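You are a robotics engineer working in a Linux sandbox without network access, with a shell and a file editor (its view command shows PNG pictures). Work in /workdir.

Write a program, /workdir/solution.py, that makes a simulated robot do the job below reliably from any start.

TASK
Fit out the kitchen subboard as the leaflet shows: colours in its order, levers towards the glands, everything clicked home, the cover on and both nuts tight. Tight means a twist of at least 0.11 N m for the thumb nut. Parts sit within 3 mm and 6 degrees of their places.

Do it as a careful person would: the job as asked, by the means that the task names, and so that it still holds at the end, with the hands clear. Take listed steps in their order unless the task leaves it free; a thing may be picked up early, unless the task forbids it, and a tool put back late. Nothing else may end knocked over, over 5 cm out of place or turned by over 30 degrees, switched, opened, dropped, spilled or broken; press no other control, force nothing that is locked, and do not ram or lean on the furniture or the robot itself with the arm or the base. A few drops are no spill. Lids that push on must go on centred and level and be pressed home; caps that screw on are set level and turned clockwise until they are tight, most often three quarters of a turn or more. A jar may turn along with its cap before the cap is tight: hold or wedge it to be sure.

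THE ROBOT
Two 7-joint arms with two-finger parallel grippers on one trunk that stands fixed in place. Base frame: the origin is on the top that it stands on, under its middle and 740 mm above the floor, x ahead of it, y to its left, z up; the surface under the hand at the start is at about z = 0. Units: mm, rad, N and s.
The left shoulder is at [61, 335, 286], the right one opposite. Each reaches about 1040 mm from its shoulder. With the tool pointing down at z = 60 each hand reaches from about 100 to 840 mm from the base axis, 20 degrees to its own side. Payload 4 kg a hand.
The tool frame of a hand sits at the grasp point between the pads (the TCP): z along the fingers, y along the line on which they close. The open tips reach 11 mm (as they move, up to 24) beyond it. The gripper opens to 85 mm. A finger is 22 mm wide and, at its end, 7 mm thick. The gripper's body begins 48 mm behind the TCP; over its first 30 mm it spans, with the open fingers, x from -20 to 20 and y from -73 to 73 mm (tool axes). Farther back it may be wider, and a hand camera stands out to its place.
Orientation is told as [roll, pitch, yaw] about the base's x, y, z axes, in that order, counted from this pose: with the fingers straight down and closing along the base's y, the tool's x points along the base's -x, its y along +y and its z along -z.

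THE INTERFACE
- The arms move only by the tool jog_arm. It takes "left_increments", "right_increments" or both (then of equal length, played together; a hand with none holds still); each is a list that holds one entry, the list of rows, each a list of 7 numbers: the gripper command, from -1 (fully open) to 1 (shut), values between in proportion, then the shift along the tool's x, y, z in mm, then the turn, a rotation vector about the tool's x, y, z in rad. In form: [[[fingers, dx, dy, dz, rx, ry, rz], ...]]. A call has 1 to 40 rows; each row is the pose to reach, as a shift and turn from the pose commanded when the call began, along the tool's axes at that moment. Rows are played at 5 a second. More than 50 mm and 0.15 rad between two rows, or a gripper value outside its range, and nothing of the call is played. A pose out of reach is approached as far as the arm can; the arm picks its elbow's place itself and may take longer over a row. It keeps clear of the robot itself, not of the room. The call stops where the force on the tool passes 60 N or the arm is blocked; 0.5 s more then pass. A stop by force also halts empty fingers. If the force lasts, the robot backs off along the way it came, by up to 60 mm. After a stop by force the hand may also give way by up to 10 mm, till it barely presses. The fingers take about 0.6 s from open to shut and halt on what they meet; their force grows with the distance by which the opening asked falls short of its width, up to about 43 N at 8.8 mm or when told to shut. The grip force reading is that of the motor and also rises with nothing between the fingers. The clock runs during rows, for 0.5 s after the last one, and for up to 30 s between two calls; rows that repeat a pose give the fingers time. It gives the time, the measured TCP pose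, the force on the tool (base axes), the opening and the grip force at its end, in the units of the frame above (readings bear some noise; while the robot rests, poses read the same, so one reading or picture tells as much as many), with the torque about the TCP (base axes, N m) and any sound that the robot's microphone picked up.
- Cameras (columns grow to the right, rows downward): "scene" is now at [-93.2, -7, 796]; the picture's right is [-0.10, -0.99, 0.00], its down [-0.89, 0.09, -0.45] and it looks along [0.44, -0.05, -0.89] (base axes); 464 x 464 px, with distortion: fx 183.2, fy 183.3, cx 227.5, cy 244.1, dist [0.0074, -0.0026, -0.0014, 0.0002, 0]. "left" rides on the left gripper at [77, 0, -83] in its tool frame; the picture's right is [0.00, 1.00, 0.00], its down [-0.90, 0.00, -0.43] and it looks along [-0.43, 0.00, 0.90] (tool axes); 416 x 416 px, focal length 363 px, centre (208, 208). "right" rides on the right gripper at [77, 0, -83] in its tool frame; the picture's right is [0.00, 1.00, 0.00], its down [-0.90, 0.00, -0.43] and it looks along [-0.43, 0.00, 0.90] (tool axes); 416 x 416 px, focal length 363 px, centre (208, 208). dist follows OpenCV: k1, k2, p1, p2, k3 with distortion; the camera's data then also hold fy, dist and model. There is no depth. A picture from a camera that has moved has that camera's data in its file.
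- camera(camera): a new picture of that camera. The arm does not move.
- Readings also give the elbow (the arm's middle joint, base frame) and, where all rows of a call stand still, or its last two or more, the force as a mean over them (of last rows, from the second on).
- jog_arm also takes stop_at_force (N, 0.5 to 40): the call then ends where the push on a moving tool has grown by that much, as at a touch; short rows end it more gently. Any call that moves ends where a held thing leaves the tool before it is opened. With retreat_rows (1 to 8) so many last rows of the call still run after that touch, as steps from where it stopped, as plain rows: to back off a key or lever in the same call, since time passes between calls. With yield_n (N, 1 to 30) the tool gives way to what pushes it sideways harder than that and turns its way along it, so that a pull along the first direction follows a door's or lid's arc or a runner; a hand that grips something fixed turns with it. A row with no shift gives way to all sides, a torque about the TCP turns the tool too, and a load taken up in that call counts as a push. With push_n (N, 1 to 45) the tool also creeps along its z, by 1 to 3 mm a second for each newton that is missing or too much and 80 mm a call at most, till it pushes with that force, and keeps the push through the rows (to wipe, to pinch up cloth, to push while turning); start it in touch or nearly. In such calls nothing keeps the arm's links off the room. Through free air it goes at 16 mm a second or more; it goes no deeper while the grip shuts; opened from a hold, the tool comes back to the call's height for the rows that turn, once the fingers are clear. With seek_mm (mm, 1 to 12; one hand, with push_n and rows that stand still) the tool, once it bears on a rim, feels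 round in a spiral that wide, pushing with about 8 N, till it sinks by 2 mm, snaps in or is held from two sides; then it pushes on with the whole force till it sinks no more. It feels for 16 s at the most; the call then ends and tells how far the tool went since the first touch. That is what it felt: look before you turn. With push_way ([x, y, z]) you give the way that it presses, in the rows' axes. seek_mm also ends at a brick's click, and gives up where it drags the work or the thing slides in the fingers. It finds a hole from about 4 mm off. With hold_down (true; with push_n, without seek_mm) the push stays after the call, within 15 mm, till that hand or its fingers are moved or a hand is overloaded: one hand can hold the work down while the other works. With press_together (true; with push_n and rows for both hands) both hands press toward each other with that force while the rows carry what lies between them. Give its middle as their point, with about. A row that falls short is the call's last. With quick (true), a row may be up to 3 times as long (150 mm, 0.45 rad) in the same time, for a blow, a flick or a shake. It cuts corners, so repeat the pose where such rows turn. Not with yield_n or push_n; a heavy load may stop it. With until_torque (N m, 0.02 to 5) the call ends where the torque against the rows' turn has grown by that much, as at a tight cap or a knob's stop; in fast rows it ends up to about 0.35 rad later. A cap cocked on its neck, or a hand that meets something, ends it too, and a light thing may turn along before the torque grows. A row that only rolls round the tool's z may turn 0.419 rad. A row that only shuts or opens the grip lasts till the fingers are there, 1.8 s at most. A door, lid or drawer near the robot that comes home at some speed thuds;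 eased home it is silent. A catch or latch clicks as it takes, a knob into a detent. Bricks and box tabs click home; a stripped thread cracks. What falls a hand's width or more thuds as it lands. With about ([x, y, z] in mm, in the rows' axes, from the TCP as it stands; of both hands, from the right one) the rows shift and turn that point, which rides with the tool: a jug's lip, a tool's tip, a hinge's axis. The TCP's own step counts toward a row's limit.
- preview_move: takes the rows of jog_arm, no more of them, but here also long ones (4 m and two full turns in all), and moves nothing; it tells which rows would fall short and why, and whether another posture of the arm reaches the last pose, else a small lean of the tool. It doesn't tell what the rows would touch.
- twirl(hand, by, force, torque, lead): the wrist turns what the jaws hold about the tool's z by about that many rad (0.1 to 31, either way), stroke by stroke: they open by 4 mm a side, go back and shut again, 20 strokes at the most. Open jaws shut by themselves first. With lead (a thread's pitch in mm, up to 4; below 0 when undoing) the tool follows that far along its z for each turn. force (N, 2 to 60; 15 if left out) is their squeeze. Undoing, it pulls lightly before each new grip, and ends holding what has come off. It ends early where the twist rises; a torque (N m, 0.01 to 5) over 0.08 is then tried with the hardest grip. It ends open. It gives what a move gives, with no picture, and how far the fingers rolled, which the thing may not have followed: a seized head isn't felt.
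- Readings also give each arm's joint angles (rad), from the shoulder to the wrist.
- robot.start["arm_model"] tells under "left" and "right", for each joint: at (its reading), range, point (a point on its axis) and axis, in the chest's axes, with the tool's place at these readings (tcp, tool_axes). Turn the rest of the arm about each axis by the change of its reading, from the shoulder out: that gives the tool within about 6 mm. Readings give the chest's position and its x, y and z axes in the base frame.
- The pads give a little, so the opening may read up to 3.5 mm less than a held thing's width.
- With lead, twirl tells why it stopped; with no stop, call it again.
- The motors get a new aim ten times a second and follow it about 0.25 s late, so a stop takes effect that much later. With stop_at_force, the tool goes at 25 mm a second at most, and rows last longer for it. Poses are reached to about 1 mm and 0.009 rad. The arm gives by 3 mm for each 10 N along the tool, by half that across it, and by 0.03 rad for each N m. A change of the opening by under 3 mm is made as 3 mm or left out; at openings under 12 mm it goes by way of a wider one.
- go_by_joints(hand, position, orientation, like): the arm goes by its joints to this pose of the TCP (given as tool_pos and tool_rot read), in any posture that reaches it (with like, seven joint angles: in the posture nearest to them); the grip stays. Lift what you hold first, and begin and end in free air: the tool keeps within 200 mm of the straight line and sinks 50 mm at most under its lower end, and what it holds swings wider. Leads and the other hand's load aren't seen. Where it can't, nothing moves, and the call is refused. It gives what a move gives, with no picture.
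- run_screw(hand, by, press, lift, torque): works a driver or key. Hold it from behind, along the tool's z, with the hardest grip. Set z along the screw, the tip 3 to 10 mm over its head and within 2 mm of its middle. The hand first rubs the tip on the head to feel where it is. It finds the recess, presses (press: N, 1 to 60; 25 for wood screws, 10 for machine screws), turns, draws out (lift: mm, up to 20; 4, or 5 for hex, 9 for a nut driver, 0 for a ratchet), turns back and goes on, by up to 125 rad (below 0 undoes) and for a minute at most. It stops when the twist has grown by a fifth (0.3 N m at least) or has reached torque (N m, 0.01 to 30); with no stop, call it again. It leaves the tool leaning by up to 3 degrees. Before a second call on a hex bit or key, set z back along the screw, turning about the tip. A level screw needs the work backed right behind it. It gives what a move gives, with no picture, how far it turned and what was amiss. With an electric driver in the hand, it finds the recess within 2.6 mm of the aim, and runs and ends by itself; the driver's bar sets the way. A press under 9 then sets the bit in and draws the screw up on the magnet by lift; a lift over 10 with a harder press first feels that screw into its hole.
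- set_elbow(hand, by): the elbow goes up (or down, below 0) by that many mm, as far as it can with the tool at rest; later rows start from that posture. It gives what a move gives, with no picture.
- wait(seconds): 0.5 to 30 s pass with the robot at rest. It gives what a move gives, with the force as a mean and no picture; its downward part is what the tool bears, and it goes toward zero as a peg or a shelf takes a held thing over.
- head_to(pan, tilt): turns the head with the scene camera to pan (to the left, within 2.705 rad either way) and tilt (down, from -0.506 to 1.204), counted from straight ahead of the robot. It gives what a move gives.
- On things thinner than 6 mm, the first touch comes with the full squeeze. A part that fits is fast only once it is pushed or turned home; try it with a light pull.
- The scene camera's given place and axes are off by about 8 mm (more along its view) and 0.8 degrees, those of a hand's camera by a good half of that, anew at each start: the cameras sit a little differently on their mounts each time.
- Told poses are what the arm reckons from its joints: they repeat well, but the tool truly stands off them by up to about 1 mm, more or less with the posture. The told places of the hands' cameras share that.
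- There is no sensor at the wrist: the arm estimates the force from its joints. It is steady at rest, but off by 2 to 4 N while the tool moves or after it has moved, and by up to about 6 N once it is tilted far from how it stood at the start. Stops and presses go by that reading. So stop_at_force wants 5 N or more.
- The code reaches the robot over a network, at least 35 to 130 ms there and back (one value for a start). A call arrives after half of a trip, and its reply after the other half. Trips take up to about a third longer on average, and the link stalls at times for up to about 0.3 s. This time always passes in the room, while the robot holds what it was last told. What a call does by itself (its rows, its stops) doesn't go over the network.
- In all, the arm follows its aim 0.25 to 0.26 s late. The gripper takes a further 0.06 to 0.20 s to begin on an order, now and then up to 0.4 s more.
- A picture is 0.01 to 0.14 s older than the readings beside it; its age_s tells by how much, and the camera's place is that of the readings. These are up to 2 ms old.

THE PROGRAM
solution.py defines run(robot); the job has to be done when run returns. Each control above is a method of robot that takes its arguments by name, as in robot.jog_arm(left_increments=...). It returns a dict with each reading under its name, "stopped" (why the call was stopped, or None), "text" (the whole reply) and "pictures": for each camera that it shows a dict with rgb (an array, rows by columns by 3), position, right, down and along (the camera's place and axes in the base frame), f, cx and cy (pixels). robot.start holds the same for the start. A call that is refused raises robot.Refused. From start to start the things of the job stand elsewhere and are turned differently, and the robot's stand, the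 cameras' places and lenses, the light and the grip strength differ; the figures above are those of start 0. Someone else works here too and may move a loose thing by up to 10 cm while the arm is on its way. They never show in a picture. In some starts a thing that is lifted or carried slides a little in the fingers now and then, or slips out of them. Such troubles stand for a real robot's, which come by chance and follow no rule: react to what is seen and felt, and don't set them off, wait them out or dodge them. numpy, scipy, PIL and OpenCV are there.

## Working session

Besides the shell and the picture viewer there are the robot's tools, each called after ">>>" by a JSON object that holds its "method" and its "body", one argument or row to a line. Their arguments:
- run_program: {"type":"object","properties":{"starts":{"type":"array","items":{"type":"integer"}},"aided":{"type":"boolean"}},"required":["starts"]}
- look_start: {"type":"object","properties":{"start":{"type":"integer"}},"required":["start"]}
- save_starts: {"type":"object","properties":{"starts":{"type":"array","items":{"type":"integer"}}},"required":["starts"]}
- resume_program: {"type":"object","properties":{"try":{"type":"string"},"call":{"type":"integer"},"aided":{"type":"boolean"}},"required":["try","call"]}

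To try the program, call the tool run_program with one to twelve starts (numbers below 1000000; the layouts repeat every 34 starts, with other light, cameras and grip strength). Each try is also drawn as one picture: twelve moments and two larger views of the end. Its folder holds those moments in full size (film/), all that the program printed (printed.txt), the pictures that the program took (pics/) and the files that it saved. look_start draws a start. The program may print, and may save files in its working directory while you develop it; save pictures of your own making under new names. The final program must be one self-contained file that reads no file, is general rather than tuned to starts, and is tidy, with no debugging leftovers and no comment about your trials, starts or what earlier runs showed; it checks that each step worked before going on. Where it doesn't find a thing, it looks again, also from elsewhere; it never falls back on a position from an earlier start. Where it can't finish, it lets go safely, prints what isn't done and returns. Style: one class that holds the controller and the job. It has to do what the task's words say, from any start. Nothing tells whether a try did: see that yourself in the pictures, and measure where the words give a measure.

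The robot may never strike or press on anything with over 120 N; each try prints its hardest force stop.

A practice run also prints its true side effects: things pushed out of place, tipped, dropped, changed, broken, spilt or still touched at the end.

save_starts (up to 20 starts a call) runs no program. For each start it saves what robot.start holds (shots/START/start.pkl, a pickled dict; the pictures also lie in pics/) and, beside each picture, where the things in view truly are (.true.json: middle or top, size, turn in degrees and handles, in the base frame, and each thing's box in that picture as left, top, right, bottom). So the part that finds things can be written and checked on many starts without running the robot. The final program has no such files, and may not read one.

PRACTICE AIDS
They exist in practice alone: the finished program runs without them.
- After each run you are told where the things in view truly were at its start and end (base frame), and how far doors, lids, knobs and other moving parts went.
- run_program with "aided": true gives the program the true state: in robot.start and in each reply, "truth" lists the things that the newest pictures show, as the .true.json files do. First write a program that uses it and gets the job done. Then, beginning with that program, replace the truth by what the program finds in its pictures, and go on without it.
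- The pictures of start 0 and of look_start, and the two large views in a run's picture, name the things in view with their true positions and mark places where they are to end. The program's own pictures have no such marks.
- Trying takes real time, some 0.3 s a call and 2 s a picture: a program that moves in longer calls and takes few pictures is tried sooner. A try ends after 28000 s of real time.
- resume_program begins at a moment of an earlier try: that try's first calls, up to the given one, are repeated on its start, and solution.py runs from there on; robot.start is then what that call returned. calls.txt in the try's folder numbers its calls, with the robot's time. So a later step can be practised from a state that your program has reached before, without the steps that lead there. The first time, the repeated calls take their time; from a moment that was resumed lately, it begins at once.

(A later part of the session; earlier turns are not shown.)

```bash
cd /workdir; ls; ls dev dev/src; wc -l dev/src/*.py dev/*.py
```

```text
dev
pics
runs
shots
solution.py
start0
dev:
ba.py
base.py
crop.py
e1.py
e2.py
e3.py
e4.py
enc.pk
m_enc.py
m_parts.py
m_small.py
meas.py
mont.py
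pfit.py
src

dev/src:
00_head.py
10_shapes.py
20_robot.py
30_vision.py
50_motion.py
  167 dev/src/00_head.py
   99 dev/src/10_shapes.py
   90 dev/src/20_robot.py
  104 dev/src/30_vision.py
  212 dev/src/50_motion.py
   35 dev/ba.py
   89 dev/base.py
   13 dev/crop.py
   38 dev/e1.py
   10 dev/e2.py
   19 dev/e3.py
   22 dev/e4.py
   23 dev/m_enc.py
   20 dev/m_parts.py
   33 dev/m_small.py
   17 dev/meas.py
   19 dev/mont.py
   86 dev/pfit.py
 1096 total
```

```bash
cd /workdir; cat dev/src/00_head.py dev/src/10_shapes.py
```

```text
"""Fits out the kitchen subboard: bars, glands, rail modules, end bracket, cover and nuts.

The head camera finds the enclosure and the leaflet. Each hand camera is calibrated on the
enclosure and then finds the parts by matching their shapes. Every part is looked at closely,
stood up or moved to an open spot if need be, measured in the fingers, fitted by touch and checked.

Lengths are in mm and poses are 4 x 4 matrices, in the base frame unless said otherwise. The
enclosure's own frame has x along the rail, y from the glands to the bar holders, and z up.
"""
import itertools
import math
from functools import lru_cache
from types import SimpleNamespace as Record

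import cv2
import numpy as np
from scipy.spatial.transform import Rotation

# ------------------------------------------------------------------------------------- geometry

X, Y, Z = np.eye(3)
TOOL_DOWN = np.diag([-1.0, 1.0, -1.0, 1.0])
MOST_PLANES = 14


def pose(position=(0, 0, 0), turn=(0, 0, 0)):
    """A pose from a position and a rotation vector."""
    result = np.eye(4)
    result[:3, :3] = cv2.Rodrigues(np.asarray(turn, float))[0]
    result[:3, 3] = position
    return result


def turned(axis, angle):
    return pose(turn=axis * angle)


def inverse(frame):
    result = np.eye(4)
    result[:3, :3] = frame[:3, :3].T
    result[:3, 3] = -frame[:3, 3] @ frame[:3, :3]
    return result


def moved(frame, points):
    return np.asarray(points) @ frame[:3, :3].T + frame[:3, 3]


def turn_of(frame):
    return Rotation.from_matrix(frame[:3, :3]).as_rotvec()


def apart(first, second):
    """The distance and the angle between two poses."""
    cosine = (np.sum(first[:3, :3] * second[:3, :3]) - 1) / 2
    return math.dist(first[:3, 3], second[:3, 3]), math.acos(min(1.0, max(-1.0, cosine)))


def wrapped(angle):
    return (angle + math.pi) % math.tau - math.pi


def grid(*axes):
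    return np.stack(np.meshgrid(*axes, indexing="ij"), -1).reshape(-1, len(axes))


def prism(outline, span, paint, axis=2):
    """A solid: the convex hull of an outline, drawn out along an axis."""
    ring = cv2.convexHull(np.float32(outline))[:, 0].astype(float)
    order = ([2, 0, 1], [0, 2, 1], [0, 1, 2])[axis]
    low, high = (np.c_[ring, np.full(len(ring), end)][:, order] for end in sorted(span))
    middle, along = (low + high).mean(0) / 2, np.eye(3)[axis]
    normals = np.vstack([-along, along, np.cross(np.roll(low, -1, 0) - low, along)])
    anchors = np.vstack([low[0], high[0], low])
    normals *= np.sign(((anchors - middle) * normals).sum(1))[:, None]
    normals /= np.linalg.norm(normals, axis=1)[:, None]
    edges = np.stack([np.vstack([low, high, low]),
                      np.vstack([np.roll(low, -1, 0), np.roll(high, -1, 0), high])], 1)
    return Record(planes=np.c_[normals, (normals * anchors).sum(1)], corners=np.vstack([low, high]),
                  edges=edges, paint=paint)


def block(x, y, z, paint):
    """A solid box. Each side is a pair of limits, or a number for a span around zero."""
    x, y, z = (side if isinstance(side, tuple) else (-side, side) for side in (x, y, z))
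    return prism(list(itertools.product(x, y)), z, paint)


def column(x, y, radius, z, paint):
    angles = np.arange(12) * math.tau / 12
    return prism(np.c_[x + radius * np.cos(angles), y + radius * np.sin(angles)], z, paint)


def body_of(solids):
    """Solids stacked into arrays for casting rays."""
    centres = np.array([solid.corners.mean(0) for solid in solids])
    return Record(
        planes=np.array([np.resize(solid.planes, (MOST_PLANES, 4)) for solid in solids]),
        paints=np.array([solid.paint for solid in solids]), centres=centres,
        radii=np.array([np.linalg.norm(solid.corners - centre, axis=1).max()
                        for solid, centre in zip(solids, centres)]))


def placed(frame, body):
    normals = body.planes[..., :3] @ frame[:3, :3].T
    planes = np.dstack([normals, body.planes[..., 3] + normals @ frame[:3, 3]])
    return Record(planes=planes, paints=body.paints, centres=moved(frame, body.centres),
                  radii=body.radii)


def joined(bodies):
    return Record(**{name: np.concatenate([getattr(body, name) for body in bodies])
                     for name in ("planes", "paints", "centres", "radii")})


def beam(start, end, radius):
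    """A round bar between two points, as a body."""
    way = np.subtract(end, start)
    length = np.linalg.norm(way)
    axis = np.cross(Z, way) + 1e-9 * X
    frame = pose(start, axis / np.linalg.norm(axis) * math.acos(way[2] / length))
    return placed(frame, body_of([column(0, 0, radius, (0, length), OTHER)]))


def cast(body, origins, rays, margin=0.0):
    """Where unit rays first meet a body grown by a margin: distance, paint and face normal."""
    origins, rays = np.broadcast_arrays(origins, rays)
    ahead = rays @ body.centres.T - (rays * origins).sum(1)[:, None]
    squared = (body.centres ** 2).sum(1) - 2 * origins @ body.centres.T
    squared += (origins ** 2).sum(1)[:, None] - ahead ** 2
    ray, solid = np.nonzero(squared < (body.radii + 2 * margin + 0.1) ** 2)
    planes = body.planes[solid]
    slope = np.einsum("nkj,nj->nk", planes[..., :3], rays[ray])
    slope[abs(slope) < 1e-9] = 1e-9
    steps = (planes[..., 3] + margin - np.einsum("nkj,nj->nk", planes[..., :3], origins[ray])) / slope
    entries = np.where(slope < 0, steps, -np.inf)
    entry, leave = entries.max(1), np.where(slope > 0, steps, np.inf).min(1)
    hits = np.nonzero((entry < leave) & (leave > 0))[0]
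    hits = hits[np.argsort(-entry[hits])]
    distance, paint = np.full(len(rays), 1e6), np.full(len(rays), TABLE)
    normal = np.zeros((len(rays), 3))
    distance[ray[hits]] = np.maximum(entry[hits], 0)
    paint[ray[hits]] = body.paints[solid[hits]]
    normal[ray[hits]] = planes[hits, entries[hits].argmax(1), :3]
    return distance, paint, normal


def heights(body, points, margin):
    """How high a body grown by a margin reaches over or under each point; 0 on the bare table."""
    return np.maximum(2000 - cast(body, points * (1, 1, 0) + 2000 * Z, -Z, margin)[0], 0)


def along_edges(solids, spacing):
    """Points spread along the edges of solids, and the edges' directions there."""
    edges = np.vstack([solid.edges for solid in solids])
    ways = edges[:, 1] - edges[:, 0]
    lengths = np.linalg.norm(ways, axis=1)
    counts = np.round(lengths / spacing + 0.25).astype(int)
    index = np.repeat(np.arange(len(edges)), counts)
    shares = np.concatenate([(np.arange(count) + 0.5) / max(count, 1) for count in counts])
    return edges[index, 0] + ways[index] * shares[:, None], ways[index] / lengths[index, None]


def outline_points(solids, spacing):
    return np.vstack([along_edges(solids, spacing)[0]] + [solid.corners for solid in solids])


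# ---------------------------------------------------------------------------------------- shapes

TABLE, WHITE, GREY, DARK, BRASS, RED, GREEN, BLUE, YELLOW, ORANGE, TINT, OTHER = range(12)
COLOUR_NAMES = {None: "", DARK: "black ", RED: "red ", GREEN: "green ", BLUE: "blue ",
                YELLOW: "yellow ", ORANGE: "orange "}
SIDES = (-1, 1)
TABLE_X, TABLE_Y = (-700, 700), (-400, 480)
WALL_X, WALL_Y = -770, 520
NOTCHES, HOLDERS, STUDS = (-63, -21, 21, 63), {BLUE: -42, GREEN: 42}, ((-116, -64), (116, 64))


def shape(name, solids, spacing, grips=(), tints=(None,), folds=1):
    """A thing's model, with its origin under its middle.

    grips: the face pairs that may be pinched, as (axis, limits in x, y and z).
    tints: the colours that its TINT solids come in. folds: its symmetry about z.
    """
    corners = np.vstack([solid.corners for solid in solids])
    low, high = corners.min(0), corners.max(0)
    return Record(name=name, body=body_of(solids), edges=along_edges(solids, spacing),
                  outline=outline_points(solids, 3 * spacing), low=low, high=high,
                  middle=(low + high) / 2, radius=np.linalg.norm(high - low) / 2, tints=tints,
                  grips=[(axis, np.array(limits, float)) for axis, *limits in grips], folds=folds,
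                  symmetries=[turned(Z, math.tau * k / folds) for k in range(folds)])


def rail_feet(half, outer, paint):
    outline = ((17.8, 5), (17.8, 1.5), (19.3, 0), (outer - 1.5, 0), (outer, 1.5), (outer, 5))
    return [prism([(side * y, z) for y, z in outline], (-half, half), paint, 0) for side in SIDES]


def module_shape(name, half, lever, label, tints):
    width = (-half, half)
    solids = [block(half, 42.5, (5, 49), WHITE), block(half, 22.3, (48, 68), WHITE),
              block(lever, (-17, -7.5), (68, 76), TINT), block(half - 1.2, label, (67, 68.1), TINT),
              block(half - 1.2, (-18, 1), (67, 68.1), DARK)] + rail_feet(half, 42.5, WHITE)
    grips = [(1, width, (-22.3, 22.3), (49, 68)), (0, width, (-22.3, 22.3), (20, 68)),
             (0, width, (-42.5, 42.5), (5, 49))]
    grips += [(2, width, ends, (0, 49)) for ends in ((-42.5, -23), (23, 42.5))]
    return shape(name, solids, 2, grips, tints)


def enclosure_shape():
    solids = [block(140, 90, (0, 4), GREY), block(140, (87, 90), (0, 30), GREY),
              block(140, (-90, -87), (0, 10), GREY), block(131.5, 12.5, (0, 5), OTHER),
              block((-118, -108.5), 22, (8.5, 40), GREY), block(108, (-57, -45), (0, 4.2), WHITE)]
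    cuts = [-140] + [x + side * 11.3 for x in NOTCHES for side in SIDES] + [140]
    solids += [block(span, (-90, -87), (0, 30), GREY) for span in zip(cuts[::2], cuts[1::2])]
    for side in SIDES:
        solids += [block((side * 137, side * 140), 90, (0, 30), GREY),
                   block(131.5, (side * 12.5, side * 17.5), (10.5, 11.5), OTHER)]
        solids += [block((side * 140, side * 156), (y - 9, y + 9), (0, 3), OTHER) for y in (-60, 60)]
    for colour, x in HOLDERS.items():
        solids += [block((x - 31.6, x + 31.6), (51.4, 72.6), (0, 18), GREY),
                   block((x - 20, x + 20), (58, 66), (17, 18.1), colour)]
        for side in SIDES:
            solids.append(block((x + side * 28.5, x + side * 31.6), (51.4, 72.6), (0, 22), GREY))
            solids += [block((x + side * 12, x + side * 31.6), y, (0, 22), GREY)
                       for y in ((51.4, 54.5), (69.5, 72.6))]
    for x, y in STUDS:
        solids += [column(x, y, 8.1, (0, 57), GREY), column(x, y, 2.8, (57, 71.5), OTHER)]
    return shape("enclosure", solids, 4)


def cover_shape():
    solids = []
    for side in SIDES:
        solids += [block(140, (side * 23.3, side * 90), (29.5, 32.5), WHITE),
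                   block((side * 109, side * 140), 90, (29.5, 32.5), WHITE),
                   block(140, (side * 87, side * 90), (0, 32.5), WHITE),
                   block((side * 137, side * 140), 90, (0, 32.5), WHITE),
                   block(29, (side * 47.2, side * 57.2), (32.5, 46), WHITE),
                   column(side * 116, side * 64, 3.9, (31, 32.6), DARK)]
    ribs = [(1, (-29, 29), ends, (32.5, 46)) for ends in ((-57.2, -47.2), (47.2, 57.2))]
    return shape("cover", solids, 5, ribs, folds=2)


def gland_shape():
    solids = [block(10.7, 5.5, (0, 20), DARK)]
    solids += [block(14, (side * 1.85, side * 5.5), (0, 20), DARK) for side in SIDES]
    grips = [(axis, (-14, 14), (-5.5, 5.5), (0, 20)) for axis in (1, 0, 2)]
    return shape("gland", solids, 1.5, grips, folds=2)


ENCLOSURE, COVER, GLAND = enclosure_shape(), cover_shape(), gland_shape()
BREAKER = module_shape("breaker", 8.75, 5.8, (10.5, 21), (GREEN, BLUE, ORANGE, YELLOW))
MODULE = module_shape("module", 17.75, 15, (13.8, 20.8), (RED, DARK))
BAR = shape("bar", [block(28, 7, (0, 13), TINT), block(26, 4, (13, 21), BRASS)], 2,
            [(axis, (-28, 28), (-7, 7), (0, 13)) for axis in (1, 0)]
            + [(2, (-26, 26), (-4, 4), (0, 21))], (BLUE, GREEN), folds=2)
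BRACKET = shape("end bracket", [block(5, 26, (5, 34), GREY)] + rail_feet(5, 26, GREY), 2,
                [(axis, (-5, 5), (-26, 26), (0, 34)) for axis in (1, 0, 2)], folds=2)
NUT = shape("thumb nut", [column(0, 0, 12.9, (3, 16), DARK), column(0, 0, 7, (0, 3), DARK),
                          column(0, 0, 3.2, (15, 16.1), OTHER)], 1.5,
            [(1, (-6, 6), (-12.5, 12.5), (3, 16)), (2, (-7, 7), (-7, 7), (0, 16))], folds=12)
LEAFLET = shape("leaflet", [prism([(0, 0), (4, 0), (153, 263), (149, 265)], (-210, 210), WHITE, 0),
                            block(210, (0, 193), (0, 3), WHITE)], 10)
```

```bash
cd /workdir; cat dev/src/20_robot.py dev/src/30_vision.py
```

```text
# ----------------------------------------------------------------------------------------- robot

SHOULDERS = {"left": np.array([61.0, 335.0, 286.0]), "right": np.array([61.0, -335.0, 286.0])}
MIRROR = {"left": 1, "right": -1}
UPPER_ARM, FOREARM, HAND_LENGTH = 421.0, 314.4, 309.5
NEAREST_WRIST, FARTHEST_WRIST = 252.0, 722.0
WIDEST_OPENING = 85.0
MAST_PLATE = body_of([block((-105, 70), 28, (84, 103), OTHER)])
TRUNK = joined([MAST_PLATE, beam((0, 0, 0), (0, 0, 85), 45), beam((-72, 0, 85), (-72, 0, 127), 18),
                beam((0, 0, 90), (-160, 0, 780), 17)]
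               + [beam(shoulder * (1, 1, 0), shoulder + 50 * Z, 56) for shoulder in SHOULDERS.values()])


def tip_reach(opening):
    """How far the fingertips stand out beyond the TCP."""
    return 57.15 * math.sqrt(1 - (opening / 114.3 - 0.0924) ** 2) - 32.4


@lru_cache(None)
def hand_model(opening):
    """The gripper with its camera and wrist, in the tool frame."""
    tip, pad = tip_reach(opening), opening / 2
    fingers = []
    links = [block(20, 22, (-100, -48), OTHER), column(0, 0, 40, (-170, -99), OTHER),
             column(0, 0, 48, (-350, -170), OTHER), block((-56, -32), 19, (-119, -79), OTHER),
             block((66, 99), 14, (-114, -81), OTHER), block((35, 85), 46, (-166, -141), OTHER)]
    knuckle = [(pad + 1, tip - 37), (pad + 13, tip - 37), (pad + 31, tip - 43),
               (max(pad + 31, 66), -60), (68, -93), (6, -93)]
    for side in SIDES:
        fingers += [block(11, (side * pad, side * (pad + 7.5)), (tip - 37.5, tip), OTHER),
                    block(11, (side * (pad + 7), side * (pad + 12.5)), (tip - 37, tip - 7), OTHER)]
        links.append(prism([(side * y, z) for y, z in knuckle], (-19.5, 19.5), OTHER, 0))
    tips = outline_points(fingers, 5)
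    return Record(body=body_of(fingers + links), sparse=outline_points(fingers + links, 40),
                  points=np.vstack([tips, outline_points(links[-2:], 9),
                                    outline_points(links[:-2], 24)]))


def posture(hand, tool):
    """Joint angles, elbow and wrist for a tool pose with the elbow up; None if out of reach."""
    wrist = tool[:3, 3] - HAND_LENGTH * tool[:3, 2]
    dx, dy, dz = wrist - SHOULDERS[hand]
    span, bearing = math.hypot(dx, dy, dz), math.atan2(dy, dx)
    if not NEAREST_WRIST <= span <= FARTHEST_WRIST or abs(bearing) > 2.85:
        return None
    bend = math.acos((span ** 2 - UPPER_ARM ** 2 - FOREARM ** 2) / (2 * UPPER_ARM * FOREARM))
    lean = math.acos(dz / span) - math.atan2(FOREARM * math.sin(bend),
                                             UPPER_ARM + FOREARM * math.cos(bend))
    outward = np.array([math.cos(bearing), math.sin(bearing), 0])
    sine, cosine = math.sin(lean + bend), math.cos(lean + bend)
    local = np.array([cosine * outward - sine * Z, (-outward[1], outward[0], 0),
                      sine * outward + cosine * Z]) @ tool[:3, :3]
    swing, pitch = math.atan2(local[1, 2], local[0, 2]), math.acos(min(1.0, local[2, 2]))
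    roll = math.atan2(-local[2, 1], local[2, 0])
    if abs(swing) > 1.9 or not 0.2 < pitch < 1.9 or abs(roll) > 2.8:
        return None
    elbow = SHOULDERS[hand] + UPPER_ARM * (math.sin(lean) * outward + math.cos(lean) * Z)
    ease = min(span - NEAREST_WRIST, FARTHEST_WRIST - span, 150 * (2.8 - abs(roll)),
               150 * (1.9 - pitch), 150 * (pitch - 0.2))
    side = MIRROR[hand]
    return Record(angles=[-side * bearing, lean, 0.0, bend, side * swing, pitch, side * roll],
                  roll=roll, elbow=elbow, wrist=wrist, ease=ease)


def arm_coordinates(hand, tool, roll):
    """A tool pose as bearing and radius of the wrist, height, two tilts and the tool's roll.

    The roll is counted like the last joint's angle, so that a path never passes that joint's stop.
    """
    dx, dy, _ = tool[:3, 3] - HAND_LENGTH * tool[:3, 2] - SHOULDERS[hand]
    local = turned(Z, -math.atan2(dy, dx)) @ tool
    axis = np.cross(-Z, local[:3, 2])
    tilt = axis * math.atan2(np.linalg.norm(axis), -local[2, 2]) / max(np.linalg.norm(axis), 1e-9)
    level = pose(turn=-tilt) @ local
    roll += wrapped(-math.atan2(level[1, 0], level[0, 0]) - roll)
    return np.array([math.atan2(dy, dx), math.hypot(dx, dy), tool[2, 3], tilt[0], tilt[1], roll])


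def tool_pose(hand, coordinates):
    """The inverse of arm_coordinates, with the wrist kept within the arm's reach."""
    bearing, radius, height, tilt_x, tilt_y, roll = coordinates
    tool = turned(Z, bearing) @ pose(turn=(tilt_x, tilt_y, 0)) @ turned(Z, math.pi - roll) @ TOOL_DOWN
    rise = height - HAND_LENGTH * tool[2, 2] - SHOULDERS[hand][2]
    least, most = (math.sqrt(max(span ** 2 - rise ** 2, 0)) for span in (NEAREST_WRIST, FARTHEST_WRIST))
    radius = min(max(radius, least), most)
    tool[:3, 3] = SHOULDERS[hand] + HAND_LENGTH * tool[:3, 2]
    tool[:3, 3] += (radius * math.cos(bearing), radius * math.sin(bearing), rise)
    return tool


# ---------------------------------------------------------------------------------------- vision

NOMINAL_MOUNT = pose((77, 0, -83), -0.4445 * Y) @ turned(Z, math.pi / 2)


def view_of(picture):
    """A picture without distortion, with its camera's told pose."""
    camera = pose(picture["position"])
    axes = np.transpose([picture["right"], picture["down"], picture["along"]])
    camera[:3, :3] = Rotation.from_matrix(axes).as_matrix()
    focal = np.array([picture["f"], picture.get("fy", picture["f"])])
    centre = np.array([picture["cx"], picture["cy"]]) - 0.5
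    rgb = np.ascontiguousarray(picture["rgb"], np.uint8)
    if "dist" in picture:
        lens = np.array([[focal[0], 0, centre[0]], [0, focal[1], centre[1]], [0, 0, 1]])
        rgb = cv2.undistort(rgb, lens, np.array(picture["dist"], float))
    return Record(camera=camera, focal=focal, centre=centre, rgb=rgb, size=np.array(rgb.shape[1::-1]))


def projected(view, points, camera=None):
    """The pixels of points; far outside the picture for those behind the camera."""
    camera = view.camera if camera is None else camera
    local = (points - camera[:3, 3]) @ camera[:3, :3]
    return local[..., :2] / np.maximum(local[..., 2:], 1e-3) * view.focal + view.centre


def rays_through(view, pixels, camera=None):
    camera = view.camera if camera is None else camera
    rays = np.c_[(pixels - view.centre) / view.focal, np.ones(len(pixels))] @ camera[:3, :3].T
    return rays / np.linalg.norm(rays, axis=1)[:, None]


def within(view, pixels, border=0):
    return ((pixels >= border) & (pixels <= view.size - 1 - border)).all(-1)


def looked_up(image, pixels):
    """The values of an image at the pixels nearest to those given."""
    columns, rows = (np.clip(pixels[..., k] + 0.5, 0, image.shape[1 - k] - 1).astype(int) for k in (0, 1))
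    return image[rows, columns]


def at_places(points, places):
    """Model points laid out at each of the places (x, y, yaw)."""
    cosine, sine = np.cos(places[:, 2:]), np.sin(places[:, 2:])
    x, y, z = points.T
    return np.stack(np.broadcast_arrays(places[:, :1] + cosine * x - sine * y,
                                        places[:, 1:2] + sine * x + cosine * y, z), -1)


def on_table(place):
    return pose((place[0], place[1], 0), place[2] * Z)


def overview(view):
    """How colourless and how light each pixel is, compared with the table ahead of the robot."""
    logs = np.log(view.rgb + np.float32(8))
    warmth, light = logs[..., 0] - logs[..., 2], logs.mean(2)
    ahead = projected(view, grid(np.arange(100, 500, 8), np.arange(-400, 400, 8), [0]))
    table = looked_up(warmth, ahead) > np.percentile(looked_up(warmth, ahead), 40)
    warmth, light = (image - np.median(looked_up(image, ahead[table])) for image in (warmth, light))
    return np.clip(-2 * warmth, 0, 1), light


def spot_enclosure(view):
    """Likely poses of the enclosure in a head picture, best first; each may be back to front."""
    plain, light = overview(view)
    pattern = np.ones((49, 69), np.float32)
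    pattern[5:-5, 5:-5] = 0
    pattern /= -pattern.sum()
    pattern[8:-8, 8:-8] = 1 / (33 * 53)
    steps = np.arange(-900.0, 901, 5)
    found = []
    for yaw in np.radians(np.arange(0, 180, 2.5)):
        points = moved(turned(Z, yaw), np.dstack([*np.meshgrid(steps, steps), np.full((361, 361), 20)]))
        pixels = projected(view, points)
        score, glare = (cv2.matchTemplate(looked_up(image, pixels), pattern, cv2.TM_CCORR)
                        for image in (plain, light))
        score -= 0.6 * np.maximum(glare, 0)
        score[points[24:-24, 34:-34, 0] < 100] = -1
        row, across = np.unravel_index(score.argmax(), score.shape)
        found.append((score.max(), *points[row + 24, across + 34, :2], yaw))
    return [on_table(place) for _, *place in sorted(found, reverse=True)]


def spot_leaflet(view, enclosure):
    """The score and the pose of the leaflet behind the enclosure in a head picture."""
    plain, light = overview(view)
    white = plain * np.clip(1 + 1.5 * light, 0, 1)
    slope = np.array([[1, 0, 0], [0, 0.49, 0.87]])
    across, up = np.linspace(-190, 190, 16), np.linspace(15, 290, 10)
    inner = np.vstack([grid(across, [8, 150, 296]), grid([-202, 202], up)]) @ slope
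    outer = np.vstack([grid(across, [-12], [0]), np.vstack([grid(across, [316]), grid([-222, 222], up)]) @ slope])
    best = (-1, None)
    for yaw in np.radians(np.arange(-24, 25, 2)):
        places = grid(np.arange(-180, 181, 6), np.arange(90, 280, 6), [yaw])
        inside, outside = (looked_up(white, projected(view, moved(enclosure, at_places(points, places))))
                           for points in (inner, outer))
        scores = inside.mean(1) - outside.mean(1)
        if scores.max() > best[0]:
            best = (scores.max(), enclosure @ on_table(places[scores.argmax()]))
    return best
```

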